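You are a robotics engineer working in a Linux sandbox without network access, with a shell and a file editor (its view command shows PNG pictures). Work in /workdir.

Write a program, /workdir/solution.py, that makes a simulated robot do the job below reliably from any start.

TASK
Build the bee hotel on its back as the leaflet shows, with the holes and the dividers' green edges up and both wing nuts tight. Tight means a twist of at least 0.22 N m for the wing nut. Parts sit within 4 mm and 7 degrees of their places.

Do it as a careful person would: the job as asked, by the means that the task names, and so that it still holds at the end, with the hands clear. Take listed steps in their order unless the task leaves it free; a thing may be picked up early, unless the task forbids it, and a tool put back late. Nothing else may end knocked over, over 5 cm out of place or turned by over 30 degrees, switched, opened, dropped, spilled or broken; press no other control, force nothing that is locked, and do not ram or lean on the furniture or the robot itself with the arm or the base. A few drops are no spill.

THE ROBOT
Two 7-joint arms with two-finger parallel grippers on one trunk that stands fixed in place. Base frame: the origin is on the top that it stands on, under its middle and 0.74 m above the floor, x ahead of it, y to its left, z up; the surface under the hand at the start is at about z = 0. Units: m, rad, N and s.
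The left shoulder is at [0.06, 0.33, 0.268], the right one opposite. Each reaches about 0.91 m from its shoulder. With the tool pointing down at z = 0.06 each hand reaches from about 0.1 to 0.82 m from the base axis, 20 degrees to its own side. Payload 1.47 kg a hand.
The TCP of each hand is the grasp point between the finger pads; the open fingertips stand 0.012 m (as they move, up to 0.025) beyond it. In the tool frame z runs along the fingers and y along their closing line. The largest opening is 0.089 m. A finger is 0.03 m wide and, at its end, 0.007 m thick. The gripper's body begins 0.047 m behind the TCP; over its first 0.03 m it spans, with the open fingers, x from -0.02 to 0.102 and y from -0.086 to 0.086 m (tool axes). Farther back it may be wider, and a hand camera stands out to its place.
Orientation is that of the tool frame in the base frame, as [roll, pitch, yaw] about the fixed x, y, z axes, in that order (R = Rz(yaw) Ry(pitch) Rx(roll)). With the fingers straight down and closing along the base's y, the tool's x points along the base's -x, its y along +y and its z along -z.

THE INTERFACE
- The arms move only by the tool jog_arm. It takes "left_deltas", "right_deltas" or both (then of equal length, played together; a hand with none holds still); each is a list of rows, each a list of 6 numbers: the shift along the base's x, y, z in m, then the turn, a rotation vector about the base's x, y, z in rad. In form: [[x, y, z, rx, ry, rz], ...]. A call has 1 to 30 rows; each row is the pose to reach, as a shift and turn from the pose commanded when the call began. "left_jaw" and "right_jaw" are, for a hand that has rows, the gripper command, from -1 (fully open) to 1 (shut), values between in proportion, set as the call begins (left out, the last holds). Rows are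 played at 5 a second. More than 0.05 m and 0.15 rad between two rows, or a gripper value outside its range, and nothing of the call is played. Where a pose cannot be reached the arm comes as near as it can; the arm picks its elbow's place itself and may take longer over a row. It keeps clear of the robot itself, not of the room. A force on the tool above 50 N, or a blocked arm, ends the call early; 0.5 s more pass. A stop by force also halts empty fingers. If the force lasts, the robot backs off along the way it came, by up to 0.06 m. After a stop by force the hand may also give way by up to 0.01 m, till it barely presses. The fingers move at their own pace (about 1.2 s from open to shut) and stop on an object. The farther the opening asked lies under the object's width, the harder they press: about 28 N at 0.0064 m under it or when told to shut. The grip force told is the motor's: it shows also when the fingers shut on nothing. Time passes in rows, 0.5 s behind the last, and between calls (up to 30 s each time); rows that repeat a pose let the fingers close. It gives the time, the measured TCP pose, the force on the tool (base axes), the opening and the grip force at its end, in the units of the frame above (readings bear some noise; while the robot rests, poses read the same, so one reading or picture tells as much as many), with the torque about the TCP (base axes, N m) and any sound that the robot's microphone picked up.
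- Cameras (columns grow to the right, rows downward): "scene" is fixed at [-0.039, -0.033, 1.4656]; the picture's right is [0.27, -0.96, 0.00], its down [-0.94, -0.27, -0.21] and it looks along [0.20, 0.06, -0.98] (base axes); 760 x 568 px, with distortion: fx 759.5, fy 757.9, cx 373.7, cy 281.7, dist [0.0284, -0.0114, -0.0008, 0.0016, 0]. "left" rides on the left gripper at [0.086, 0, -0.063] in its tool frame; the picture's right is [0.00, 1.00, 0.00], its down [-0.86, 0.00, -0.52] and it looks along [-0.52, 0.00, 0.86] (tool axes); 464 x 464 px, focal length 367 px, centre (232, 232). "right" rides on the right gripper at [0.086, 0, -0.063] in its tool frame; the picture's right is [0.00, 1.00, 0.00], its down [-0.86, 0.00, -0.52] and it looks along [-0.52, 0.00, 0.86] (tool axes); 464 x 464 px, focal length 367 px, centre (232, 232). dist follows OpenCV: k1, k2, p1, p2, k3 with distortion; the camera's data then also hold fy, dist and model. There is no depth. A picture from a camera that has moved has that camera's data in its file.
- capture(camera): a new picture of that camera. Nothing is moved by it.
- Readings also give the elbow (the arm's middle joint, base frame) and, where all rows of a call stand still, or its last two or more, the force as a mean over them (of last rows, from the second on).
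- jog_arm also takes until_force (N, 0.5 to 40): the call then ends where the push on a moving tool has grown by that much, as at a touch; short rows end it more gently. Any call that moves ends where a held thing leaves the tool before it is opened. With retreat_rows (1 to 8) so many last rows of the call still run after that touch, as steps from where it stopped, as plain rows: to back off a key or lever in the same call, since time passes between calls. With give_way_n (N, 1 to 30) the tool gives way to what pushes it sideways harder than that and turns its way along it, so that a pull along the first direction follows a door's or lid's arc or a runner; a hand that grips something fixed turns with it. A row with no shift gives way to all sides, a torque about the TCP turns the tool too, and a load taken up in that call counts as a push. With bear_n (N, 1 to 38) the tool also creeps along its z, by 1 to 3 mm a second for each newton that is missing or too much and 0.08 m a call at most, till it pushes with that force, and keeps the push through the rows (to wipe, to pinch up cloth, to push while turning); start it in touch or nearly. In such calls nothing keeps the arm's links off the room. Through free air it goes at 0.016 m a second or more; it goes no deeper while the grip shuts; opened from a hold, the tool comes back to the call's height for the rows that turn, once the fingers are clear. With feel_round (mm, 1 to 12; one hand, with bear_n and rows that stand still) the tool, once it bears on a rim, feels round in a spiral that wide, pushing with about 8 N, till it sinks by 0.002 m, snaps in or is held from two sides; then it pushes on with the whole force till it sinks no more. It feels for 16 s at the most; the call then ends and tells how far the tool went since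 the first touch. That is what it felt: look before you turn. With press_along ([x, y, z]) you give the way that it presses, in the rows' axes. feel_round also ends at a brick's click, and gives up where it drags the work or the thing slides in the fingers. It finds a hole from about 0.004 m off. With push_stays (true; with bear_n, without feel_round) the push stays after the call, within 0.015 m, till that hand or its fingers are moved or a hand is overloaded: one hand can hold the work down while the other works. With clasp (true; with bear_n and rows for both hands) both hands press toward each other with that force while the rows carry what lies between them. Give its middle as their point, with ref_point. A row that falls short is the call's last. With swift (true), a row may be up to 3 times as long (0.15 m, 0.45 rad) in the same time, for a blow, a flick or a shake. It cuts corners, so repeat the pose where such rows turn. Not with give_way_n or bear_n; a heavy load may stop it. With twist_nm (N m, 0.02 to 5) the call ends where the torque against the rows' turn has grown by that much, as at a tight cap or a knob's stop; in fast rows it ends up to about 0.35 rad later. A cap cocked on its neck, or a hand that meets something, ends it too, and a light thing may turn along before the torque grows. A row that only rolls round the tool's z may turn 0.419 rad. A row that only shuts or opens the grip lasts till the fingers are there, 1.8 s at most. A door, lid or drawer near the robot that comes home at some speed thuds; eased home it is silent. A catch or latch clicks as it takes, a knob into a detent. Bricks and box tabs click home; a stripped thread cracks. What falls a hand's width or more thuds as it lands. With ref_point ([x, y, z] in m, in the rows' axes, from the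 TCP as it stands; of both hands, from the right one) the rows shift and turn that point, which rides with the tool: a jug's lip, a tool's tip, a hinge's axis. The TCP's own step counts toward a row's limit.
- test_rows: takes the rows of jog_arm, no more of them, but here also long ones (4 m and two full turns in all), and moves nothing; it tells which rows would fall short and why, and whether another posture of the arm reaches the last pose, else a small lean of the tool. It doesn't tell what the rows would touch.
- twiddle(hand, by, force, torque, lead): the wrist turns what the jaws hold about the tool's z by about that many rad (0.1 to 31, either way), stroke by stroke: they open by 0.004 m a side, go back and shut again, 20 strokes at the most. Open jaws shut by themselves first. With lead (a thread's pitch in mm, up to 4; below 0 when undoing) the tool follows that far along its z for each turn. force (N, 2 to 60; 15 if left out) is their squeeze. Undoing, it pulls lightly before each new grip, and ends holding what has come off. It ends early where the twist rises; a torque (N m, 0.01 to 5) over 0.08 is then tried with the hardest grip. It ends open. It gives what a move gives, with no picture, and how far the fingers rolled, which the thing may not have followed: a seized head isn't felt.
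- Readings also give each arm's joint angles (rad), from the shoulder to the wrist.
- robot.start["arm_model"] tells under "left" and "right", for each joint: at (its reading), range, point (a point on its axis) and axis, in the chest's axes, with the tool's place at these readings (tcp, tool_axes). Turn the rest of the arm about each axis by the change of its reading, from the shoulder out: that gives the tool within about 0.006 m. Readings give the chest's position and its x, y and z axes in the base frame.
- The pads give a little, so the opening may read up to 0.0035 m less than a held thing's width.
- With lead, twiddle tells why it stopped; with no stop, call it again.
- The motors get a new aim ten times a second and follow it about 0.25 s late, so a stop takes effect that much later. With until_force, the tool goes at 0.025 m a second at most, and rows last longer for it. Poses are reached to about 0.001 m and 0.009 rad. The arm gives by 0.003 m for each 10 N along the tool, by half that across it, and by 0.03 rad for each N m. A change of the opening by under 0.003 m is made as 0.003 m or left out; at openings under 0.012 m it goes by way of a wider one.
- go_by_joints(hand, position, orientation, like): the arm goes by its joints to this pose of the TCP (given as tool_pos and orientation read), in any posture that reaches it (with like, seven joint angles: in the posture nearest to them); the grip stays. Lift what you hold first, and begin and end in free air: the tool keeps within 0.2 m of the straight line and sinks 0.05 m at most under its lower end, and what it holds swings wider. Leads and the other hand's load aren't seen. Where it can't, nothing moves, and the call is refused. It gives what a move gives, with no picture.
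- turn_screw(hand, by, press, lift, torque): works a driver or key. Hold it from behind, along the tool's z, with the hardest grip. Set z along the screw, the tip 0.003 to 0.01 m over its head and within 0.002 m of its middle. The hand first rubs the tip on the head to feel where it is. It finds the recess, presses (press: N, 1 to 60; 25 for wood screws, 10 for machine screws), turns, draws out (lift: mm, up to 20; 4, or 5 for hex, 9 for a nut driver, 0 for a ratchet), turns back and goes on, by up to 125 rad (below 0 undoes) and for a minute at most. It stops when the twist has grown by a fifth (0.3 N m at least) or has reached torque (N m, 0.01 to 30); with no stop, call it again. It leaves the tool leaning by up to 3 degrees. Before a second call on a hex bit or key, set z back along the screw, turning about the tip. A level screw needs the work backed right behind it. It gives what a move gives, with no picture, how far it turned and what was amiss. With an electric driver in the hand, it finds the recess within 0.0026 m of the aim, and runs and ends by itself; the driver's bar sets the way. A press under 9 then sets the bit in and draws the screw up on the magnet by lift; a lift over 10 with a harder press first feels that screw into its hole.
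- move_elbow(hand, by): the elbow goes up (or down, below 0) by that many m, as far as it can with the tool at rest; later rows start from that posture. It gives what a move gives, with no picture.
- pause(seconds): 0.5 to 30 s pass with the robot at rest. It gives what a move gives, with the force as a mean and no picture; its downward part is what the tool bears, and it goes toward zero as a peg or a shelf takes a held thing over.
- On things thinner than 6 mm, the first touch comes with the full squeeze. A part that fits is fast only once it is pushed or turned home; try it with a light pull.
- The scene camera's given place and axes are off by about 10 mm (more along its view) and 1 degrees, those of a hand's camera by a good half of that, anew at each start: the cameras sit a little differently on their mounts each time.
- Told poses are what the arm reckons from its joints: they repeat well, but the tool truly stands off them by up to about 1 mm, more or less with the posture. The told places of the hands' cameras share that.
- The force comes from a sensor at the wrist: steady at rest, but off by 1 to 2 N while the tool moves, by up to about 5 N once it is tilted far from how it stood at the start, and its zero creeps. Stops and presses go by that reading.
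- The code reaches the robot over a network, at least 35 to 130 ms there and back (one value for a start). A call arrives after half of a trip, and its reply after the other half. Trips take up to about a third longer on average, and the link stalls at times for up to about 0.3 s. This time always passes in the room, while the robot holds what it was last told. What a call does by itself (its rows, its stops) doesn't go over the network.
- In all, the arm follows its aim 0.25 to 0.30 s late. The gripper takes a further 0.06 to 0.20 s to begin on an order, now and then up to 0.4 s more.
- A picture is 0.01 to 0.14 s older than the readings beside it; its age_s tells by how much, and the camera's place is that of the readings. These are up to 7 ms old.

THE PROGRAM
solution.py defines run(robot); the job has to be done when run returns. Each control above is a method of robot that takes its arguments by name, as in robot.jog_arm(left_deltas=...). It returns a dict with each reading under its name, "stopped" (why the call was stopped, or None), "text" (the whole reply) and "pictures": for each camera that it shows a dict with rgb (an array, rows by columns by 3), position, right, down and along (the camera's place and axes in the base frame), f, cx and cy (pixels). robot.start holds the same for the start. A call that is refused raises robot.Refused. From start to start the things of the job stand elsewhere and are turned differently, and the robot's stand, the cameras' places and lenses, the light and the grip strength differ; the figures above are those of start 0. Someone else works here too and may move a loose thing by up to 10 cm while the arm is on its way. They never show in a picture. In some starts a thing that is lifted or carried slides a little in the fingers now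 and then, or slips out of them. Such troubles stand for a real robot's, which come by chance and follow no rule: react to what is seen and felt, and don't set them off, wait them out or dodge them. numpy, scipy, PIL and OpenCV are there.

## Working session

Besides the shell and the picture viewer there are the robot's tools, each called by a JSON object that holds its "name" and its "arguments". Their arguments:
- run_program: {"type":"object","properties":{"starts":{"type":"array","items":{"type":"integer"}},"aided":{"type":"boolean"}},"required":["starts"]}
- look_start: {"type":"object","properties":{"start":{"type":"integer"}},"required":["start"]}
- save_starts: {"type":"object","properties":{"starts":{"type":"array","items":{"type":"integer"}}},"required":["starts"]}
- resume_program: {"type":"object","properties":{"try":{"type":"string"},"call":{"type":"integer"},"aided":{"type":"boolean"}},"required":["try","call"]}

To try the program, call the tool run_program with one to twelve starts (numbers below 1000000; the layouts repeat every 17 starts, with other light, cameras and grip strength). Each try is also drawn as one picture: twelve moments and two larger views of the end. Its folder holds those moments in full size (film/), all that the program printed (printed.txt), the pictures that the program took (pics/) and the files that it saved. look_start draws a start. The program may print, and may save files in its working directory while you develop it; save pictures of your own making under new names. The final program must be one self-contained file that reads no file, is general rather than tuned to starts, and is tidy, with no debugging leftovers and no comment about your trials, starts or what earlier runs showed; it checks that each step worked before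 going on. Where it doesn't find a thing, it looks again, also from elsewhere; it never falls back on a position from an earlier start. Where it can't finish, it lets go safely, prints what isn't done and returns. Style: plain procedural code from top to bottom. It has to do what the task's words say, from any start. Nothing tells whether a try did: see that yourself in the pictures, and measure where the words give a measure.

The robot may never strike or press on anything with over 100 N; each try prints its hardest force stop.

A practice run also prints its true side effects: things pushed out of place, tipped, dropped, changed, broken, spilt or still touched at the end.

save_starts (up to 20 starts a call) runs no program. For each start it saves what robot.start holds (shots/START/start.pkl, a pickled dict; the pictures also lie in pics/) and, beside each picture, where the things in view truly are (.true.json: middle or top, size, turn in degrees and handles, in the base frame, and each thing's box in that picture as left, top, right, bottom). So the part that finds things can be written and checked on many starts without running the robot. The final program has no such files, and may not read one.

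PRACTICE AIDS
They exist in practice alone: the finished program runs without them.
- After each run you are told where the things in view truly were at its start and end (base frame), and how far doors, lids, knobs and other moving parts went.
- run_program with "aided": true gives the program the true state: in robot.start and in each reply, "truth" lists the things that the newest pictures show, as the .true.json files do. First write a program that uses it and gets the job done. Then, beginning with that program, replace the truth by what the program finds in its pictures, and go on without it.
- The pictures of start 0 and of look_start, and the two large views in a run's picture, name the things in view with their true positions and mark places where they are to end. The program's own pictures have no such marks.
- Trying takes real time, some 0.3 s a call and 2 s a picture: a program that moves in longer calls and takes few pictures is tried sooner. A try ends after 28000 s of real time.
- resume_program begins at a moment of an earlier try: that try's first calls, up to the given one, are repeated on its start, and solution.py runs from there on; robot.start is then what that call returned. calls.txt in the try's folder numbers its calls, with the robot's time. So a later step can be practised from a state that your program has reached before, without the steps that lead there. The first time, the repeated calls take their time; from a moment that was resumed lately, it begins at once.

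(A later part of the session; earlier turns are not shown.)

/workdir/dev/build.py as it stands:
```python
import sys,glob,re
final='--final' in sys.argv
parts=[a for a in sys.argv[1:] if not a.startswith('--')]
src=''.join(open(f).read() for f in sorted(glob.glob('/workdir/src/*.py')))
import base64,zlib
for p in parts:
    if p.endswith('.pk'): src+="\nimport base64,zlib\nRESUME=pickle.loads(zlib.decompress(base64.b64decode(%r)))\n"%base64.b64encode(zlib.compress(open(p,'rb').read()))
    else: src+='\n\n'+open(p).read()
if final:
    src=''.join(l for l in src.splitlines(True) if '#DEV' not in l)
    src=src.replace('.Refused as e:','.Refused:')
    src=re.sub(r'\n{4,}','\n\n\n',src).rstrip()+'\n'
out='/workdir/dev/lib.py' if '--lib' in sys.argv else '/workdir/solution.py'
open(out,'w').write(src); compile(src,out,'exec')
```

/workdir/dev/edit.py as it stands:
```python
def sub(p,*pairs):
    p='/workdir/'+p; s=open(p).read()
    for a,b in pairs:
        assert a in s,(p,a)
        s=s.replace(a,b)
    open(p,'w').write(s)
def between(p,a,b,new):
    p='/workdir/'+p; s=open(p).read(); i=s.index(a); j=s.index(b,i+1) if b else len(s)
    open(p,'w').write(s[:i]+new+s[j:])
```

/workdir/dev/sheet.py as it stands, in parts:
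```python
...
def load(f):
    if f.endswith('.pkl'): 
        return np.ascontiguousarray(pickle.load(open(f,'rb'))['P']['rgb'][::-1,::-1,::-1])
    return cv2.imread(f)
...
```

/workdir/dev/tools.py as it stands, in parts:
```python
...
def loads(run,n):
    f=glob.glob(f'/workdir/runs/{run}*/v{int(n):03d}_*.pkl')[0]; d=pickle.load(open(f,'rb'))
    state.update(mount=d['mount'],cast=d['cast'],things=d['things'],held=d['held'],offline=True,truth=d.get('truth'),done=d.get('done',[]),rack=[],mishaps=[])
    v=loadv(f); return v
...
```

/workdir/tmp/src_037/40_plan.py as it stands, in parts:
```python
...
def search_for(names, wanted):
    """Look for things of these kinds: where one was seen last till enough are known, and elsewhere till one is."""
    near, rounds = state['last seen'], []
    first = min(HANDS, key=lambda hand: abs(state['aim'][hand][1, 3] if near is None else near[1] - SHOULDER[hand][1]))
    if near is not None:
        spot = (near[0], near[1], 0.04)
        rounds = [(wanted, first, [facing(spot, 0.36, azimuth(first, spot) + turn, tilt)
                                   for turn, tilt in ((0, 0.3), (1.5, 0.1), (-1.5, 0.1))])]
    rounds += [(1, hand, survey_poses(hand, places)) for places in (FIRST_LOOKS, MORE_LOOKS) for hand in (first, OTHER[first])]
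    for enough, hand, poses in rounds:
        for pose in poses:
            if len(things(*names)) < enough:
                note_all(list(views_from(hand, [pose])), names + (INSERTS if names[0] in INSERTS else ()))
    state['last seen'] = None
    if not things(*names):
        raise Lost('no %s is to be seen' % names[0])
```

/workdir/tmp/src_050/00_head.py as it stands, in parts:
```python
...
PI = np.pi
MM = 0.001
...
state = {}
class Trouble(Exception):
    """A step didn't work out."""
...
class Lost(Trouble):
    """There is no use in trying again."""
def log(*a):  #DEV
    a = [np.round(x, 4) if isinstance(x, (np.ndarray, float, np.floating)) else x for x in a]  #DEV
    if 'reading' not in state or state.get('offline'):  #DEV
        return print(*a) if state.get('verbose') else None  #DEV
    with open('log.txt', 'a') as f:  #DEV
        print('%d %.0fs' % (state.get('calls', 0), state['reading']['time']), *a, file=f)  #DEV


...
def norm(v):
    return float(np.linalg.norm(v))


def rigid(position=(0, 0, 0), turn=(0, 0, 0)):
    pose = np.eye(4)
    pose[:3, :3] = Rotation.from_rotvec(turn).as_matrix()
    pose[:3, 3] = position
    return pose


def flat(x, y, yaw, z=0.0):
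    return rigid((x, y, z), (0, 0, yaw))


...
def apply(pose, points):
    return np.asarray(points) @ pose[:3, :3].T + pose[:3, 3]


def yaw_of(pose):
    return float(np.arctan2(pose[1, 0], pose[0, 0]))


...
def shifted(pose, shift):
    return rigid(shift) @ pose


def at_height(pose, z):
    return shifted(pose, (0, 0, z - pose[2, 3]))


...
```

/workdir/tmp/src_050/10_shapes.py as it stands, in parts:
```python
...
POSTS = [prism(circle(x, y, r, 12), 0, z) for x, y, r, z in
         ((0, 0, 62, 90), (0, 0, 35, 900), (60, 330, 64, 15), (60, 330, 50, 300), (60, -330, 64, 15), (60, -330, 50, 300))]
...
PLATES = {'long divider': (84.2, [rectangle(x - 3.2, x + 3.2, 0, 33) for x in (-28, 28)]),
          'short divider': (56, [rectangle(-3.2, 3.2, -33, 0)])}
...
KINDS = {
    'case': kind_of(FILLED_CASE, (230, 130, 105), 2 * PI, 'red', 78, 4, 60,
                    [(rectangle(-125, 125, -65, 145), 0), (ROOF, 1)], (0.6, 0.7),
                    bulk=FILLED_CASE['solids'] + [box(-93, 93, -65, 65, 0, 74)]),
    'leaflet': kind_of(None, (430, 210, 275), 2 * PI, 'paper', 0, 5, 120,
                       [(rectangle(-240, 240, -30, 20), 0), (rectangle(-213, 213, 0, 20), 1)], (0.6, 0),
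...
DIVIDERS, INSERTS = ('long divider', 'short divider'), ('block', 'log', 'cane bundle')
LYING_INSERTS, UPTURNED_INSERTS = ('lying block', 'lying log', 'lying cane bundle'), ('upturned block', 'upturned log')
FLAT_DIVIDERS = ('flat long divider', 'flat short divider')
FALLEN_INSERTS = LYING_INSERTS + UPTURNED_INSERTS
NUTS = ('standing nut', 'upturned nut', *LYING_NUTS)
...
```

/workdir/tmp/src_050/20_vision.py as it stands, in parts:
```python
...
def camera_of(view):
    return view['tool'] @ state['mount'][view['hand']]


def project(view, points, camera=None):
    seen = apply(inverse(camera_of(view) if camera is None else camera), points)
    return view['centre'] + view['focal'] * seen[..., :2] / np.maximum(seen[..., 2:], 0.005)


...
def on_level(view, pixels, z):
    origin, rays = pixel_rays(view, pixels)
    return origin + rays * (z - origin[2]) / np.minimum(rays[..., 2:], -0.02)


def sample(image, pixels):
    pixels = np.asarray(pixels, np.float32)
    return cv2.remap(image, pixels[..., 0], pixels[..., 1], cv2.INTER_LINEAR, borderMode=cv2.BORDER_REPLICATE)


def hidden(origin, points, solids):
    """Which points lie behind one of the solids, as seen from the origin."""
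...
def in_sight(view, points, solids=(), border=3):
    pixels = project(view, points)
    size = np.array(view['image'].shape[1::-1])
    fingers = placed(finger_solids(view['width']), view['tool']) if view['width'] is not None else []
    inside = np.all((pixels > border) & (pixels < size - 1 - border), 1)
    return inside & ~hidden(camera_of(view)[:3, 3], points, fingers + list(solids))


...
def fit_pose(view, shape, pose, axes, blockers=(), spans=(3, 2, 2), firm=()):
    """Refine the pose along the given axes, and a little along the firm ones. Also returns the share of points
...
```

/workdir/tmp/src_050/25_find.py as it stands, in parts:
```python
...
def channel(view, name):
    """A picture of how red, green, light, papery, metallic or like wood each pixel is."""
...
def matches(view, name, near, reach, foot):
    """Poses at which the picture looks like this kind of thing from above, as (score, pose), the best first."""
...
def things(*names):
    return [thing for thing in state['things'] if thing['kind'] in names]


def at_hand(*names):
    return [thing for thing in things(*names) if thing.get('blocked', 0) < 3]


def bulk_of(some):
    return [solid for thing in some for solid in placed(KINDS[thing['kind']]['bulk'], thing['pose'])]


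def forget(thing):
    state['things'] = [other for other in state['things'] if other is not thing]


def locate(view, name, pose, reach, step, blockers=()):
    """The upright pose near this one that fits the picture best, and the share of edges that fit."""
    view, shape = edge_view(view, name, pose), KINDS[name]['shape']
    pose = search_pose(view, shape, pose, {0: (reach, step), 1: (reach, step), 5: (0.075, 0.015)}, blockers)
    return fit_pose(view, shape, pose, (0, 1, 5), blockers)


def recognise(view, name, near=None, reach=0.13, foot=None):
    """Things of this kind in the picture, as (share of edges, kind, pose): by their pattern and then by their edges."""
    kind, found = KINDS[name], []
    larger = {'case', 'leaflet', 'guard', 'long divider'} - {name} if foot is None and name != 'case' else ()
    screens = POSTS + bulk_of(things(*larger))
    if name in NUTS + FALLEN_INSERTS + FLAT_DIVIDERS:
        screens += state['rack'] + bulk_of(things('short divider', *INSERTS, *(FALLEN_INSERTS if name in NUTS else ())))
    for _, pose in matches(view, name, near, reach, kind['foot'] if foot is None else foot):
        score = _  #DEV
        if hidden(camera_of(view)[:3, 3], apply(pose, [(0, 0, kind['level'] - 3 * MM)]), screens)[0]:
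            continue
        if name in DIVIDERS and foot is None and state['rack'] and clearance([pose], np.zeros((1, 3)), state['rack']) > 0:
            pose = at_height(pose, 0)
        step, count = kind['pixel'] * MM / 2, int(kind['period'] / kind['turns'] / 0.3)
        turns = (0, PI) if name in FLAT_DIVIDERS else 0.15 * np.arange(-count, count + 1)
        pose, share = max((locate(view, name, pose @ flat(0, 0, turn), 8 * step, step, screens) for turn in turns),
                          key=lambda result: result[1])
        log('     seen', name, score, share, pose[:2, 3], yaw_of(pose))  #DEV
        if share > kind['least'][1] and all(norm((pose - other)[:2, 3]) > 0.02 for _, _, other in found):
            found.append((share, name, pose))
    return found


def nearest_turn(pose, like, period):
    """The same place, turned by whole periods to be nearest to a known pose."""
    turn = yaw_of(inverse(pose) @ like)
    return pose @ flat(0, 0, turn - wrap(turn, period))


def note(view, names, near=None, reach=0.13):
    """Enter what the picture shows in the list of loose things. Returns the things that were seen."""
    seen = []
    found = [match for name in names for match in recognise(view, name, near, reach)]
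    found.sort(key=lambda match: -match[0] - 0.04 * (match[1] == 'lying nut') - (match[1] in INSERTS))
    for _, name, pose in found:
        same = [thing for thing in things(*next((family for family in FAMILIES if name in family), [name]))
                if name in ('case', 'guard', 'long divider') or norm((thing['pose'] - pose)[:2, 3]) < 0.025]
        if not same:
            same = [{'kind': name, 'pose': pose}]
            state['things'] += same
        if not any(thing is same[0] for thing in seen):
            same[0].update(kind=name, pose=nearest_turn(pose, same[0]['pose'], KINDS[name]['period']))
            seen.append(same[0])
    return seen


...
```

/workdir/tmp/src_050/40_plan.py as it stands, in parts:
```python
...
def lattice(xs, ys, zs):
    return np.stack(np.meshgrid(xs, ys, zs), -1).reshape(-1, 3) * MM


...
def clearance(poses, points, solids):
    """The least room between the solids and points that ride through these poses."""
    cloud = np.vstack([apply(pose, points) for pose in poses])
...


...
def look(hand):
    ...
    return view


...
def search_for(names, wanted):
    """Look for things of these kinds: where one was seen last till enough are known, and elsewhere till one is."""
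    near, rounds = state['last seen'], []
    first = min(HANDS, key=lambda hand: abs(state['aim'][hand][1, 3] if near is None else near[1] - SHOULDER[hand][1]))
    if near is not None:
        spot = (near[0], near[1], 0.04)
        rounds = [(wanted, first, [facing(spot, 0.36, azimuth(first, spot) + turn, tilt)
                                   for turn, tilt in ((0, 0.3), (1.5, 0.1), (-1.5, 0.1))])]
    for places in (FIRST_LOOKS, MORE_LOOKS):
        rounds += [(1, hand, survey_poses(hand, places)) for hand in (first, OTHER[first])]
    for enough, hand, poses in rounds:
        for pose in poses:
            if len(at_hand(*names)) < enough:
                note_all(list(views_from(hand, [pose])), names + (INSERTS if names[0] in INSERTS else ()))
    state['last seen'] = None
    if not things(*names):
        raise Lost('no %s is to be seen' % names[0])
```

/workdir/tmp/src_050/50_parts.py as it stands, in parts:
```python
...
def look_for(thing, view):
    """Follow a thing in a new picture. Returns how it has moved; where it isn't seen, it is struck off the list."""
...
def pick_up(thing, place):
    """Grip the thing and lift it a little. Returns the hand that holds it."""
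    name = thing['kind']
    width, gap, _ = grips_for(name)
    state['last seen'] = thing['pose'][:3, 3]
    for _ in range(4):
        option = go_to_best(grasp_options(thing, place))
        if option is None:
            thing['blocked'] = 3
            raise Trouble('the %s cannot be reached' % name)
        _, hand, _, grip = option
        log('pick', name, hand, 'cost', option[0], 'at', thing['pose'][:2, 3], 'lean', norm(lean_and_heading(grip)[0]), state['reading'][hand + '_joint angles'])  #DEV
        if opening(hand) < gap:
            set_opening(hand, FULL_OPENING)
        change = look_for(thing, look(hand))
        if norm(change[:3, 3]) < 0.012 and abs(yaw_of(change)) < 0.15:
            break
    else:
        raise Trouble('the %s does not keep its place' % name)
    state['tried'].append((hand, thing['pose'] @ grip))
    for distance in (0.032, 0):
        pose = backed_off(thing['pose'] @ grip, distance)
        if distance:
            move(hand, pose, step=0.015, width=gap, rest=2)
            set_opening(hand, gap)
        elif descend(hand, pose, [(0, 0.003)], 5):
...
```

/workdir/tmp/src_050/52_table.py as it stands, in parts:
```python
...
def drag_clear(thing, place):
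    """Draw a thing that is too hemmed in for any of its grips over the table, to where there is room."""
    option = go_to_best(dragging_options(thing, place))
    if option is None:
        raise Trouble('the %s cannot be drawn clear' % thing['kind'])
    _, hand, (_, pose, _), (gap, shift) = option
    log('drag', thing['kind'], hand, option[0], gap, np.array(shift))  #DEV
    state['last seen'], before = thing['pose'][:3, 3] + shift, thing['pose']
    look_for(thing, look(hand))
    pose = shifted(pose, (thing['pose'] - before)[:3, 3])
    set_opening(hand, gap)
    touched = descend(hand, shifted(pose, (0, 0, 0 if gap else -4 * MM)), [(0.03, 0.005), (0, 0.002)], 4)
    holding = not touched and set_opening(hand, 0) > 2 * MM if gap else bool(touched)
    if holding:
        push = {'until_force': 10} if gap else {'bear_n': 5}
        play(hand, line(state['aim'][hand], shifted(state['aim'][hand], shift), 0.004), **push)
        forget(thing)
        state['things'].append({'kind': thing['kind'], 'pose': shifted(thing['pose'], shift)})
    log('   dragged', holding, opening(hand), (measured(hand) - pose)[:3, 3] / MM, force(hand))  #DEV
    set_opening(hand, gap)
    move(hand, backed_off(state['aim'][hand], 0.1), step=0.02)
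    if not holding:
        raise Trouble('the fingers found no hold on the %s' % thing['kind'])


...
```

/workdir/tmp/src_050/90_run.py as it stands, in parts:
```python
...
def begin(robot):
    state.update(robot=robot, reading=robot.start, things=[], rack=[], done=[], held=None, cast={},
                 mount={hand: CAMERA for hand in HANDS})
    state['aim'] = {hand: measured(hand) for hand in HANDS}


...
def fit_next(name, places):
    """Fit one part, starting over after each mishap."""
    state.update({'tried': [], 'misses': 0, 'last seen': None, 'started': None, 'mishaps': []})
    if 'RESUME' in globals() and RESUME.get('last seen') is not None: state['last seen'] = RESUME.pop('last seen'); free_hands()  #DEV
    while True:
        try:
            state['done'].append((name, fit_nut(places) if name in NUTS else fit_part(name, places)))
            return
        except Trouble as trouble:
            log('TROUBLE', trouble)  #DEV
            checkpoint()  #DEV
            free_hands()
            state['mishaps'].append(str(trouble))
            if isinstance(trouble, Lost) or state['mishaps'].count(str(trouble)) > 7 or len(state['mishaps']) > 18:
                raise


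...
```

View /workdir/tmp/a.png

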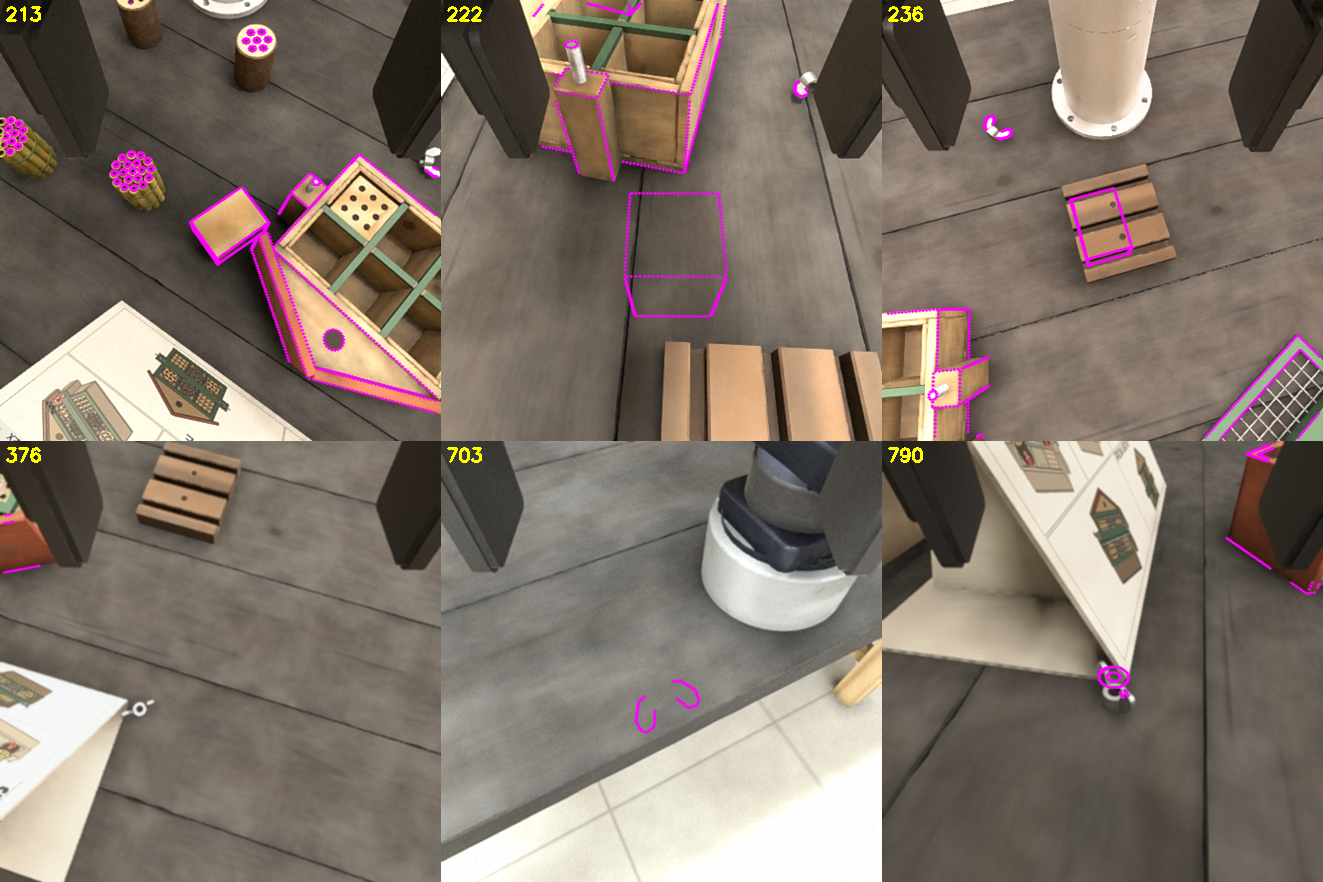

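```bash
cd /workdir/dev; awk '$1>=176' ../runs/051_start120/log.txt | grep "seen \(lying\|upturned\) block" | awk '$7>0.56 {print $1,$4,$6,$7,$8,$9,$10}' | head -30; sed -n '60,94p' ../src/25_find.py; grep -n "def fit_pose" -A38 ../src/20_vision.py; grep -n "def search_pose" -A26 ../src/20_vision.py;  grep -n "def hidden" -A14 ../src/*.py; grep -n "def flat_divider_shape" -A10 ../src/10_shapes.py
```

```text
184 lying 0.8547 0.8686 [ 0.3624 -0.1396]
213 lying 0.8346 0.9466 [ 0.3632 -0.1401]
216 lying 0.7103 0.9174 [ 0.3627 -0.1396]
219 lying 0.6666 0.9118 [ 0.3627 -0.1411]
219 upturned 0.7502 0.5805 [0.2833 0.2071] 0.045
222 lying 0.5956 0.9105 [0.2339 0.2793] -0.0034
222 lying 0.5695 0.6385 [0.2535 0.2793] -0.003
222 upturned 0.6996 0.887 [0.2625 0.2831] -0.0018
222 upturned 0.5689 0.6252 [0.2188 0.2832] -0.0047
236 lying 0.6638 0.6938 [0.2646 0.3108] 1.572
236 lying 0.6467 0.7593 [0.2646 0.2823] 1.5702
242 lying 0.6784 0.6024 [0.2627 0.3167] 1.5728
242 lying 0.6352 0.7417 [0.2627 0.2981] 1.5711
242 lying 0.5745 0.6827 [0.2065 0.2985] 1.5684
242 upturned 0.5894 0.6279 [0.2631 0.3001] -0.0013
245 lying 0.6488 0.6471 [0.2065 0.3124] 1.57
245 lying 0.638 0.6708 [0.2628 0.3125] 1.5678
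245 lying 0.5882 0.7516 [0.2628 0.2842] 1.5732
245 lying 0.5699 0.7127 [0.2065 0.2843] 1.5655
245 upturned 0.599 0.6515 [0.2638 0.3183] -0.0074
245 upturned 0.5908 0.5658 [0.2108 0.3182] -0.0002
245 upturned 0.5608 0.633 [0.2636 0.2767] 0.0015
248 lying 0.6382 0.7152 [0.2069 0.3141] 1.5724
248 lying 0.6358 0.7258 [0.2632 0.3143] 1.5696
248 lying 0.6144 0.7431 [0.2632 0.2857] 1.5718
248 lying 0.5533 0.7145 [0.2069 0.286 ]
248 upturned 0.6022 0.6152 [0.2642 0.321 ]
248 upturned 0.5908 0.6089 [0.2116 0.3208] 0.0231
248 upturned 0.5678 0.577 [0.2641 0.2793] 0.0039
251 lying 0.6732 0.6851 [0.2583 0.2983] 1.561
            fine = np.zeros((4 * size, 4 * size, 2), np.float32)
            for outline, value in kind['pattern']:
                corners = np.array(outline) @ flat(0, 0, yaw)[:2, :2].T / kind['pixel']
                cv2.fillPoly(fine, [np.rint(((corners + half) * 4 + 1.5) * 16).astype(np.int32)], (1, value), shift=4)
            cover, values = cv2.split(cv2.resize(fine, (size, size), interpolation=cv2.INTER_AREA))
            mask = (cover > 0.9).astype(np.float32)
            values = cv2.GaussianBlur(values, (0, 0), 0.7) / (cv2.GaussianBlur(cover, (0, 0), 0.7) + 1e-6)
            values = (values - np.average(values, weights=mask)) * mask
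            kind['templates'].append((yaw, mask, values / np.linalg.norm(values)))
    return kind['templates']


def matches(view, name, near, reach, foot):
    """Poses at which the picture looks like this kind of thing from above, as (score, pose), the best first."""
    kind = KINDS[name]
    level, pixel = foot + kind['level'], kind['pixel'] * MM
    blur = max(0.3, 0.4 * pixel * view['focal'] / (camera_of(view)[2, 3] - level))
    picture = cv2.GaussianBlur(channel(view, kind['channel']), (0, 0), blur)
    margin = len(templates(kind)[0][1]) * pixel / 2
    centre, extent = ((0.38, 0), (0.42, 0.68)) if near is None else (near[:2], reach + margin)
    spots = on_level(view, np.argwhere(picture[::2, ::2] > 0.7)[:, ::-1] * 2, level)[:, :2]
    spots = spots[np.all(np.abs(spots - centre) < extent, 1)]
    if len(spots) < 6:
        return []
    xs, ys = (np.arange(low - margin, high + margin, pixel) for low, high in zip(spots.min(0), spots.max(0)))
    grid = np.stack(np.meshgrid(xs, ys, [level]), -1)[:, :, 0]
    coarse = grid[::4, ::4]
    seen = in_sight(view, coarse.reshape(-1, 3)).reshape(coarse.shape[:2]).astype(np.float32)
    plan = (sample(picture, project(view, grid)) * cv2.resize(seen, grid.shape[1::-1])).astype(np.float32)

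    def correlate(a, b):
        return cv2.filter2D(a, -1, b, borderType=cv2.BORDER_CONSTANT)

    best, yaws = np.full(plan.shape, -1.0), np.zeros(plan.shape)
    for yaw, mask, values in templates(kind):
142:def fit_pose(view, shape, pose, axes, blockers=(), spans=(3, 2, 2), firm=()):
143-    """Refine the pose along the given axes, and a little along the firm ones. Also returns the share of points
144-    that lie on an edge."""
145-    scales = [0.004 if a < 3 else 0.08 for a in axes] + [0.0001 if a < 3 else 0.001 for a in firm]
146-    axes, share = list(axes) + list(firm), 0.0
147-    for span in spans:
148-        profile = edge_profiles(view, shape, pose, span, blockers)
149-        if profile is None:
150-            return pose, 0.0
151-        weights = pick_edges(profile, span)['weight']
152-        change = robust_step(lambda change: edge_misses(profile, nudged(pose, axes, change)), weights, scales, span * 0.7)
153-        pose = nudged(pose, axes, change)
154-        share = float(np.sum(weights * (np.abs(edge_misses(profile, pose)) < 1.0)) / max(len(weights), 20))
155-    return pose, share
156-
157-
158-def calibrate_camera(views, case):
159-    """Find where the camera truly sits on its hand, from views of the case and of the open fingers."""
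160-    if len(views) < 3:
161-        raise Trouble('the case cannot be seen from enough sides')
162-    hand = views[0]['hand']
163-    state['mount'][hand] = CAMERA
164-    fingers = fingers_shape(views[0]['width'])
165-    bare = [dict(view, tool=np.eye(4), width=None) for view in views]
166-    first = []
167-    for view in views:
168-        pose = search_pose(view, EMPTY_CASE, case, {0: (0.039, 0.003), 1: (0.039, 0.003), 2: (0.035, 0.005), 5: (0.09, 0.03)})
169-        pose, share = fit_pose(view, EMPTY_CASE, pose, range(6), spans=(4, 3, 2, 2))
170-        log('   first fit', share)  #DEV
171-        if share > 0.7:
172-            first.append(pick_edges(edge_profiles(view, EMPTY_CASE, pose, 2, ()), 2))
173-    if len(first) < 3:
174-        raise Trouble('the case is not seen well enough to check the %s camera' % hand)
175-    for softness, finger_span in ((20, 0), (6, 0), (2, 0), (2, 6), (2, 3), (1.5, 2)):
176-        on_case = first if softness > 2 else [pick_edges(edge_profiles(p['view'], EMPTY_CASE, case, 2, ()), 2) for p in first]
177-        on_fingers = [edge_profiles(view, fingers, np.eye(4), finger_span, ()) for view in bare if finger_span]
178-        on_fingers = [pick_edges(p, finger_span) for p in on_fingers if p is not None]
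179-        slack = softness / max(finger_span, softness)
180-
119:def search_pose(view, shape, pose, ranges, blockers=()):
120-    """Try a grid of small changes, given as {axis: (reach, step)}, and keep the one whose edges match best."""
121-    outline = edge_profiles(view, shape, pose, 0, blockers)
122-    if outline is None:
123-        return pose
124-    steps = [np.arange(-round(reach / step), round(reach / step) + 1) * step for reach, step in ranges.values()]
125-    grid = np.zeros((np.prod([len(step) for step in steps]), 6))
126-    grid[:, list(ranges)] = np.stack(np.meshgrid(*steps), -1).reshape(-1, len(ranges))
127-    dx, dy = (cv2.Sobel(view['image'], cv2.CV_32F, *order) / 8 for order in ((1, 0), (0, 1)))
128-    power = np.sum(dx * dx + dy * dy, 2) + 1e-6
129-    weight = np.tanh(np.maximum(np.sqrt(power) - 3, 0) / 20) / power
130-    directions = np.dstack([np.sum(dx * dx - dy * dy, 2) * weight, np.sum(2 * dx * dy, 2) * weight])
131-    step_in_pixels = ranges[0][1] * view['focal'] / norm(apply(pose, outline['points'].mean(0)) - camera_of(view)[:3, 3])
132-    directions = cv2.GaussianBlur(directions.astype(np.float32), (0, 0), max(0.8, 0.5 * step_in_pixels))
133-    x, y = outline['across'].T
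134-    wanted, scores = np.c_[x * x - y * y, 2 * x * y], []
135-    for part in np.array_split(grid, len(grid) // 500 + 1):
136-        points = outline['points'] @ Rotation.from_rotvec(part[:, 3:]).as_matrix().transpose(0, 2, 1) + part[:, None, :3]
137-        scores.append(np.sum(sample(directions, project(view, apply(pose, points))) * wanted, (1, 2)))
138-    offset = np.sum((grid[:, list(ranges)] / [reach for reach, _ in ranges.values()]) ** 2, 1)
139-    return nudged(pose, range(6), grid[np.argmax(np.concatenate(scores) - 0.01 * offset)])
140-
141-
142-def fit_pose(view, shape, pose, axes, blockers=(), spans=(3, 2, 2), firm=()):
143-    """Refine the pose along the given axes, and a little along the firm ones. Also returns the share of points
144-    that lie on an edge."""
145-    scales = [0.004 if a < 3 else 0.08 for a in axes] + [0.0001 if a < 3 else 0.001 for a in firm]
../src/20_vision.py:38:def hidden(origin, points, solids):
../src/20_vision.py-39-    """Which points lie behind one of the solids, as seen from the origin."""
../src/20_vision.py-40-    result = np.zeros(len(points), bool)
../src/20_vision.py-41-    for planes in solids:
../src/20_vision.py-42-        height = planes[:, :3] @ origin + planes[:, 3] + 0.2 * MM
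../src/20_vision.py-43-        slope = (points - origin) @ planes[:, :3].T
../src/20_vision.py-44-        share = -height / np.where(np.abs(slope) < 1e-12, 1e-12, slope)
../src/20_vision.py-45-        enter = np.max(np.where(slope <= -1e-12, share, 0), 1)
../src/20_vision.py-46-        leave = np.min(np.where(slope > -1e-12, share, 1), 1)
../src/20_vision.py-47-        result |= enter < leave
../src/20_vision.py-48-    return result
../src/20_vision.py-49-
../src/20_vision.py-50-
../src/20_vision.py-51-def in_sight(view, points, solids=(), border=3):
../src/20_vision.py-52-    pixels = project(view, points)
100:def flat_divider_shape(half, slots):
101-    """A divider on its face, with its green edge toward y."""
102-    outlines = [rectangle(-half, half, -33, 33)] + slots
103-    lines = [edge for outline in outlines for edge in loop(outline, 6)] + [((-half, 29, 6), (half, 29, 6))]
104-    return make_shape([], lines)
105-
106-
107-def insert_shape(centres, r):
108-    """The holes in the top; the outer edges are rounded and show less exactly."""
109-    return make_shape([], [edge for x, y in centres for edge in loop(circle(x, y, r, 8), 65)])
110-
```

```bash
cd /workdir/dev; sed -n '1,52p' ../src/25_find.py | grep -v "^$"; cat > e.py <<'EOF'
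from edit import *
between('src/25_find.py','def recognise','def nearest_turn','''def locate_propped(view, name, pose, blockers):
    """Like locate, for a flat divider that has come to lie on the rack or the guard, wholly or with one side."""
    camera, shape, results = camera_of(view)[:3, 3], KINDS[name]['shape'], [(pose, 0)]
    half = PLATES[name.replace('flat ', '')][0]
    for height, lean in ((18, (0, 0, 0)), (12, (0, 12 / half, 0)), (12, (0, -12 / half, 0)), (10, (0.3, 0, 0)), (10, (-0.3, 0, 0))):
        for turn in (0, PI):
            guess = shifted(pose, (camera - pose[:3, 3]) * height * MM / camera[2]) @ rigid(turn=lean) @ flat(0, 0, turn)
            guess, _ = locate(view, name, guess, 0.01, 2 * MM, blockers)
            guess, share = fit_pose(view, shape, guess, range(6), blockers, (8, 6, 4, 3, 2, 2))
            strip = apply(guess, lattice(np.linspace(-half, half, 30), [31], [6]))
            green = sample(channel(view, 'green'), project(view, strip)[None])[0][in_sight(view, strip)]
            log('       propped', height, lean, turn, share, np.sum(green > 0.5), guess[:3, 3], guess[2, :2], yaw_of(guess))  #DEV
            if np.sum(green > 0.5) > 8 and apply(guess, KINDS[name]['hull'])[:, 2].min() > -5 * MM:
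                results.append((guess, share))
    return max(results, key=lambda result: result[1])


def may_be(view, name, pose, screens):
    """A likeness doesn't count off the table, behind something else or, for bare wood, with the rack behind it."""
    camera, top = camera_of(view)[:3, 3], apply(pose, [(0, 0, 0.025 if name in FLAT_DIVIDERS else KINDS[name]['level'] - 3 * MM)])
    if name in FALLEN_INSERTS and hidden(camera, on_level(view, project(view, top), 0), state['rack'])[0]:
        return False
    return pose[0, 3] > -0.03 and not hidden(camera, top, screens)[0]


def recognise(view, name, near=None, reach=0.13, foot=None):
    """Things of this kind in the picture, as (share of edges, kind, pose): by their pattern and then by their edges."""
    kind, found = KINDS[name], []
    larger = {'case', 'leaflet', 'guard', 'long divider'} - {name} if foot is None and name != 'case' else ()
    screens = POSTS + bulk_of(things(*larger))
    if name in NUTS + FALLEN_INSERTS + FLAT_DIVIDERS:
        screens += state['rack'] + bulk_of(things('short divider', *INSERTS, *(FALLEN_INSERTS if name in NUTS else ())))
    for score, start in matches(view, name, near, reach, kind['foot'] if foot is None else foot):
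        if not may_be(view, name, start, screens):
            continue
        if name in DIVIDERS and foot is None and state['rack'] and clearance([start], np.zeros((1, 3)), state['rack']) > 0:
            start = at_height(start, 0)
        step, count = kind['pixel'] * MM / 2, int(kind['period'] / kind['turns'] / 0.3)
        turns = (0, PI) if name in FLAT_DIVIDERS else 0.15 * np.arange(-count, count + 1)
        pose, share = max((locate(view, name, start @ flat(0, 0, turn), 8 * step, step, screens) for turn in turns),
                          key=lambda result: result[1])
        log('     seen', name, score, share, pose[:2, 3], yaw_of(pose))  #DEV
        props = state['rack'] + bulk_of(things('guard'))
        if name in FLAT_DIVIDERS and props and clearance([pose], kind['hull'], props) < 0:
            propped, propped_share = locate_propped(view, name, start, screens)
            if propped_share > share + 0.08:
                pose, share = propped, propped_share
        if share > kind['least'][1] and all(norm((pose - other)[:2, 3]) > 0.02 for _, _, other in found):
            found.append((share, name, pose))
    return found


''')
EOF
python3 e.py; cd ..; python3 dev/build.py --lib; cd dev; cat > t.py <<'EOF'
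from tools import *
import time
st=pickle.load(open('/workdir/runs/051_start109/state181.pk','rb'))
for n in (155,181,189,194):
    v=loads('051_start109',n); state['rack']=st['rack']; state['verbose']=n in (181,189)
    t=time.time(); r=recognise(v,'flat short divider')
    print(n,round(time.time()-t,1),[(round(s,2),apply(p,(0,0,.003)).round(4),p[2,:2].round(2),round(np.degrees(yaw_of(p)))) for s,_,p in r])
EOF
python3 t.py | cut -c1-170
```

```text
# ---------------------------------------------------------------- finding things
def table_colour(view):
    """The colour of the bare table, which is darker than all that stands on it."""
    grid = np.stack(np.meshgrid(np.arange(0.05, 0.7, 0.008), np.arange(-0.58, 0.58, 0.008), [0.0]), -1).reshape(-1, 3)
    grid = grid[in_sight(view, grid)]
    if len(grid) < 50:
        return np.median(view['image'], (0, 1)) + 1
    colours = sample(view['image'], project(view, grid)[None])[0]
    order = np.argsort(colours.sum(1))
    return np.median(colours[order[len(order) // 10:len(order) * 4 // 10]], 0) + 1
def channel(view, name):
    """A picture of how red, green, light, papery, metallic or like wood each pixel is."""
    if 'balanced' not in view:
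        table = table_colour(view)
        cast = state['cast'].get(view['hand'], table / table.mean())
        view['balanced'] = (view['image'] / cast / table.mean()).astype(np.float32)
    red, green, blue = cv2.split(view['balanced'])
    light = (red + green + blue) / 3
    redness, yellowness = (red - green) / (red + green + 0.3), (green - blue) / (green + blue + 0.3)
    colourless = np.clip((0.16 - np.hypot(redness, yellowness)) / 0.07, 0, 1)
    if name == 'red':
        return np.clip((redness - 0.5 * yellowness - 0.07) / 0.08, 0, 1)
    if name == 'green':
        return np.clip((-redness - 0.03) / 0.06, 0, 1)
    if name == 'paper':
        return np.clip((light - 1.7) / 0.4, 0, 1) * colourless
    if name == 'metal':
        return np.clip((light - 1.25) / 0.6, 0, 1) * colourless
    if name == 'wood':
        return np.clip(np.maximum((redness + yellowness - 0.06) / 0.07, (light - 1.6) / 0.5), 0, 1)
    return light / 2
def edge_view(view, name, pose):
    """The picture in which this kind's edges show best. For dividers it is green against all else; the soft, dim
    edges of a fallen insert need more contrast and a coarser grain."""
    if name in DIVIDERS:
        cast = state['cast'][view['hand']]
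        balanced = np.minimum(view['image'] / cast, 255 / cast.max())
        return dict(view, image=np.repeat(balanced[..., 1:2] - balanced[..., :1], 3, 2).astype(np.float32))
    if name in FALLEN_INSERTS:
        image = np.dstack([100 * np.log(channel(view, 'light') + 0.1), 40 * channel(view, 'wood')])
        size = int(len(image) * min(1, norm((camera_of(view) - pose)[:3, 3]) / 0.4))
        scale = size / len(image)
        return dict(view, image=cv2.resize(image, (size, size), interpolation=cv2.INTER_AREA),
                    focal=view['focal'] * scale, centre=(view['centre'] + 0.5) * scale - 0.5)
    return view
155 1.0 [(0.85, array([0.3104, 0.2199, 0.018 ]), array([-0.24, -0.03]), -103)]
     seen flat short divider 0.8265 0.3806 [0.3084 0.2183] 1.2786
       propped 18 (0, 0, 0) 0 0.4235 27 [0.3095 0.2215 0.017 ] [-0.1333 -0.0973] -1.8175
       propped 18 (0, 0, 0) 3.1416 0.4187 0 [0.309  0.2301 0.0193] [0.1001 0.0295] 1.3682
       propped 12 (0, 0.21428571428571427, 0) 0 0.7418 30 [0.3104 0.221  0.0144] [-0.2315 -0.0526] -1.7992
       propped 12 (0, 0.21428571428571427, 0) 3.1416 0.6382 0 [0.3061 0.2217 0.0131] [0.2157 0.0577] 1.3411
       propped 12 (0, -0.21428571428571427, 0) 0 0.3916 27 [0.309  0.2204 0.0172] [-0.0241 -0.1186] -1.8519
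       propped 12 (0, -0.21428571428571427, 0) 3.1416 0.4177 0 [0.3085 0.2294 0.0173] [0.0843 0.0256] 1.3712
       propped 10 (0.3, 0, 0) 0 0.6261 24 [0.3094 0.2238 0.0254] [-0.2243  0.4261] -1.7998
       propped 10 (0.3, 0, 0) 3.1416 0.4934 0 [0.3086 0.2248 0.0088] [0.0488 0.134 ] 1.2918
       propped 10 (-0.3, 0, 0) 0 0.4221 16 [0.3093 0.2203 0.0116] [-0.1242 -0.174 ] -1.7766
       propped 10 (-0.3, 0, 0) 3.1416 0.5179 0 [0.3064 0.2224 0.017 ] [0.2322 0.2024] 1.3428
181 1.0 []
     seen flat short divider 0.7907 0.8303 [0.3078 0.2204] -1.7685
       propped 18 (0, 0, 0) 0 0.9724 30 [0.3103 0.22   0.0157] [-0.2246 -0.0228] -1.796
       propped 18 (0, 0, 0) 3.1416 0.6937 0 [0.3069 0.221  0.0079] [ 0.1136 -0.145 ] 1.3693
       propped 12 (0, 0.21428571428571427, 0) 0 0.9724 30 [0.3103 0.22   0.0157] [-0.2246 -0.0229] -1.796
       propped 12 (0, 0.21428571428571427, 0) 3.1416 0.6937 0 [0.3061 0.2211 0.0151] [ 0.2167 -0.    ] 1.3487
       propped 12 (0, -0.21428571428571427, 0) 0 0.9724 30 [0.3103 0.22   0.0157] [-0.2245 -0.0229] -1.796
       propped 12 (0, -0.21428571428571427, 0) 3.1416 0.6931 0 [0.3106 0.2199 0.0162] [0.2307 0.044 ] 1.3429
       propped 10 (0.3, 0, 0) 0 0.9724 30 [0.3103 0.22   0.0157] [-0.2242 -0.023 ] -1.7959
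       propped 10 (0.3, 0, 0) 3.1416 0.6923 0 [0.3067 0.221  0.0071] [ 0.108 -0.141] 1.37
       propped 10 (-0.3, 0, 0) 0 0.9724 30 [0.3103 0.22   0.0157] [-0.2244 -0.023 ] -1.796
       propped 10 (-0.3, 0, 0) 3.1416 0.5741 0 [ 0.3037  0.221  -0.0023] [-0.0074 -0.0486] 1.3787
     seen flat short divider 0.6971 0.7862 [0.2739 0.3231] 0.0025
       propped 18 (0, 0, 0) 0 0.6689 0 [0.279  0.32   0.0105] [-0.0725 -0.143 ] 0.0362
       propped 18 (0, 0, 0) 3.1416 0.5044 0 [0.2864 0.3051 0.0375] [-0.1522 -0.1467] 3.0736
       propped 12 (0, 0.21428571428571427, 0) 0 0.6575 0 [0.2781 0.3253 0.0054] [-0.1753 -0.2997] 0.0833
       propped 12 (0, 0.21428571428571427, 0) 3.1416 0.6947 0 [0.278  0.3192 0.0079] [-0.0016 -0.0342] -3.1397
       propped 12 (0, -0.21428571428571427, 0) 0 0.7515 0 [0.2798 0.3173 0.0117] [0.0691 0.0681] -0.0296
       propped 12 (0, -0.21428571428571427, 0) 3.1416 0.6288 0 [0.2897 0.3082 0.0303] [-0.294  -0.2881] 3.0019
       propped 10 (0.3, 0, 0) 0 0.7581 0 [0.278  0.32   0.0051] [-0.0345  0.113 ] 0.0181
       propped 10 (0.3, 0, 0) 3.1416 0.7509 0 [0.2798 0.3182 0.0084] [-0.0229 -0.2857] 3.1329
       propped 10 (-0.3, 0, 0) 0 0.7999 0 [0.2728 0.3204 0.0054] [0.0896 0.0358] -0.0396
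       propped 10 (-0.3, 0, 0) 3.1416 0.0 0 [0.2756 0.3156 0.0027] [-0.1221  0.1497] 2.9895
189 1.6 [(0.97, array([0.3102, 0.2194, 0.0186]), array([-0.22, -0.02]), -103)]
194 1.0 []
```

```bash
cd /workdir/dev; cat > e.py <<'EOF'
from edit import *
between('src/25_find.py','def locate_propped','def may_be','''def locate_propped(view, name, start, level_result, blockers):
    """A flat divider at the rack or the guard may lie on it, wholly or with one side, and has to show its green edge.
    Returns the best pose and its share of edges."""
    camera, half = camera_of(view)[:3, 3], PLATES[name.replace('flat ', '')][0]
    results = [(level_result[0], level_result[1] + 0.04)]
    for height, about_x, about_y in ((18, 0, 0), (12, 0, 12 / half), (12, 0, -12 / half), (10, 0.3, 0), (10, -0.3, 0)):
        guess = shifted(start, (camera - start[:3, 3]) * height * MM / camera[2]) @ rigid(turn=(about_x, about_y, 0))
        for turn in (0, PI):
            pose, _ = locate(view, name, guess @ flat(0, 0, turn), 0.01, 2 * MM, blockers)
            pose, share = fit_pose(view, KINDS[name]['shape'], pose, range(6), blockers, (8, 6, 4, 3, 2, 2))
            results.append((pose, share - 0.04))
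    green = channel(view, 'green')
    for pose, share in sorted(results, key=lambda result: -result[1]):
        strip = apply(pose, lattice(np.linspace(-half, half, 30), [31], [6]))
        greens = np.sum((sample(green, project(view, strip)[None])[0] > 0.5) & in_sight(view, strip))
        if greens > 8 and apply(pose, KINDS[name]['hull'])[:, 2].min() > -5 * MM:
            log('       propped', share, greens, pose[:3, 3], pose[2, :2], yaw_of(pose))  #DEV
            return pose, share
    return start, 0


''')
sub('src/25_find.py',
("""            propped, propped_share = locate_propped(view, name, start, screens)
            if propped_share > share + 0.08:
                pose, share = propped, propped_share
""","""            pose, share = locate_propped(view, name, start, (pose, share), screens)
"""),
("""    camera, top = camera_of(view)[:3, 3], apply(pose, [(0, 0, 0.025 if name in FLAT_DIVIDERS else KINDS[name]['level'] - 3 * MM)])
""","""    level = 0.025 if name in FLAT_DIVIDERS else KINDS[name]['level'] - 3 * MM
    camera, top = camera_of(view)[:3, 3], apply(pose, [(0, 0, level)])
"""),
("""    for score, start in matches(view, name, near, reach, kind['foot'] if foot is None else foot):
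""","""    for _, start in matches(view, name, near, reach, kind['foot'] if foot is None else foot):
        score = _  #DEV
"""),
("""def locate(view, name, pose, reach, step, blockers=()):
    \"\"\"The upright pose near this one that fits the picture best, and the share of edges that fit.\"\"\"""",
"""def doubt(thing):
    \"\"\"Strike a thing off the list, and let the search pass over what looks like it at that spot.\"\"\"
    forget(thing)
    state['doubts'].append(thing['pose'][:2, 3])


def locate(view, name, pose, reach, step, blockers=()):
    \"\"\"The pose near this one, slid and turned on its base, that fits the picture best, and the share of edges that fit.\"\"\""""),
("""    for _, name, pose in found:
        same =""","""    for _, name, pose in found:
        if near is None and any(norm(pose[:2, 3] - spot) < 0.02 for spot in state['doubts']):
            continue
        same ="""))
sub('src/40_plan.py',
("if len(at_hand(*names)) < enough:","if len(things(*names)) < enough:"),
("""        raise Lost('no %s is to be seen' % names[0])""","""        doubts, state['doubts'] = state['doubts'], []
        raise (Trouble if doubts else Lost)('no %s is to be seen' % names[0])"""))
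sub('src/50_parts.py',
("""            forget(thing)
            raise Trouble('the %s is not where it was' % name)
    if thing['kind'] != name:
        raise Trouble('the %s does not stand as it did' % name)
    if name in LYING_INSERTS and 'holes found' not in thing:
""","""            doubt(thing)
            raise Trouble('the %s is not where it was' % name)
    if thing['kind'] in LYING_INSERTS and 'holes found' not in thing:
"""),
("""        change = look_for(thing, look(hand))
""","""        change = look_for(thing, look(hand))
        if thing['kind'] != name:
            raise Trouble('the %s does not stand as it did' % name)
"""))
sub('src/52_table.py',
("""    if option is None:
        raise Trouble('the %s cannot be drawn clear' % thing['kind'])""","""    if option is None:
        doubt(thing)
        raise Trouble('the %s cannot be drawn clear' % thing['kind'])"""),
("""    state['last seen'], before = thing['pose'][:3, 3] + shift, thing['pose']
    look_for(thing, look(hand))
    pose = shifted(pose, (thing['pose'] - before)[:3, 3])
""","""    state['last seen'], before = thing['pose'][:3, 3] + shift, thing['pose']
    look_for(thing, look(hand))
    if norm((thing['pose'] - before)[:2, 3]) > 0.01:
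        return
    pose = shifted(pose, (thing['pose'] - before)[:3, 3] * (1, 1, 0))
"""))
sub('src/90_run.py',
("things=[], rack=[], done=[], held=None,","things=[], doubts=[], rack=[], done=[], held=None,"),
("state.update({'tried': [], 'misses': 0,","state.update({'tried': [], 'doubts': [], 'misses': 0,"))
EOF
python3 e.py; sed -i "s/rack=\[\],mishaps=\[\])/rack=[],mishaps=[],doubts=[])/" tools.py; cd ..; python3 dev/build.py --lib; cd dev; python3 t.py | cut -c1-170; cd ..; python3 dev/build.py runs/051_start109/state272.pk; ls runs/051_start109/*.pk runs/051_start120/*.pk runs/051_start113/state[3-7]*.pk | xargs -n1 basename | tr '\n' ' '; python3 dev/build.py runs/051_start109/state174.pk; cat dev/stopafter.py
```

```text
155 1.0 [(0.81, array([0.3104, 0.2199, 0.018 ]), array([-0.24, -0.03]), -103)]
     seen flat short divider 0.8265 0.3806 [0.3084 0.2183] 1.2786
       propped 0.7018 30 [0.3104 0.221  0.0144] [-0.2315 -0.0526] -1.7992
181 1.0 []
     seen flat short divider 0.7907 0.8303 [0.3078 0.2204] -1.7685
       propped 0.9324 30 [0.3103 0.22   0.0157] [-0.2246 -0.0228] -1.796
     seen flat short divider 0.6971 0.7862 [0.2739 0.3231] 0.0025
189 1.7 [(0.93, array([0.3102, 0.2194, 0.0186]), array([-0.22, -0.02]), -103)]
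194 1.0 []
state062.pk state076.pk state108.pk state121.pk state143.pk state174.pk state181.pk state194.pk state207.pk state220.pk state233.pk state246.pk state259.pk state272.pk state310.pk state332.pk state357.pk state370.pk state376.pk state510.pk state586.pk state703.pk state790.pk state793.pk state062.pk state077.pk state119.pk state141.pk state163.pk state176.pk state207.pk state222.pk state228.pk state231.pk state236.pk state242.pk state245.pk state254.pk state344.pk state362.pk STEPS=STEPS[:2]
```

```bash
cd /workdir; python3 dev/build.py runs/051_start109/state174.pk dev/stopafter.py
```

```text
(no output)
```

{"name": "resume_program", "arguments": {"try": "051_start109", "call": 174, "aided": true}}

```text
start 109: the program ran to its end; ended at 664 s after 202 calls; force stops 0; side effects: none; picture: runs/052_start109/film.png
truly, at the start (base frame, m): hotel case middle [0.241, 0.043, 0.053], turned 116.0 degrees; long divider middle [0.318, 0.3, 0.039], turned -90.0 degrees; short divider middle [0.242, 0.3, 0.039], turned -90.0 degrees; short divider middle [0.28, 0.3, 0.039], turned -90.0 degrees; drilled block middle [0.321, -0.368, 0.033], turned -144.0 degrees; drilled block middle [0.411, -0.213, 0.033], turned 118.0 degrees; drilled log middle [0.168, -0.27, 0.033], turned -2.0 degrees; drilled log middle [0.585, -0.311, 0.033], turned 98.0 degrees; cane bundle middle [0.427, -0.139, 0.033], turned 0.0 degrees; cane bundle middle [0.498, 0.082, 0.033], turned 102.0 degrees; mesh guard middle [0.44, 0.355, 0.01], turned -88.0 degrees; wing nut middle [0.467, -0.043, 0.008], turned 151.0 degrees; wing nut middle [0.279, -0.277, 0.008], turned 167.0 degrees; leaflet middle [0.655, 0.01, 0.133], turned -93.0 degrees
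truly, at the end (base frame, m): hotel case middle [0.239, 0.035, 0.053], turned 114.0 degrees; long divider middle [0.268, 0.047, 0.041], turned -66.0 degrees; short divider middle [0.279, 0.021, 0.041], turned 24.0 degrees; short divider middle [0.256, 0.073, 0.041], turned -156.0 degrees; drilled block middle [0.321, -0.368, 0.033], turned -144.0 degrees; drilled block middle [0.411, -0.213, 0.033], turned 118.0 degrees; drilled log middle [0.168, -0.27, 0.033], turned -2.0 degrees; drilled log middle [0.585, -0.311, 0.033], turned 98.0 degrees; cane bundle middle [0.427, -0.139, 0.033], turned 0.0 degrees; cane bundle middle [0.498, 0.082, 0.033], turned 102.0 degrees; mesh guard middle [0.44, 0.355, 0.01], turned -88.0 degrees; wing nut middle [0.467, -0.043, 0.008], turned 151.0 degrees; wing nut middle [0.279, -0.277, 0.008], turned 167.0 degrees
```

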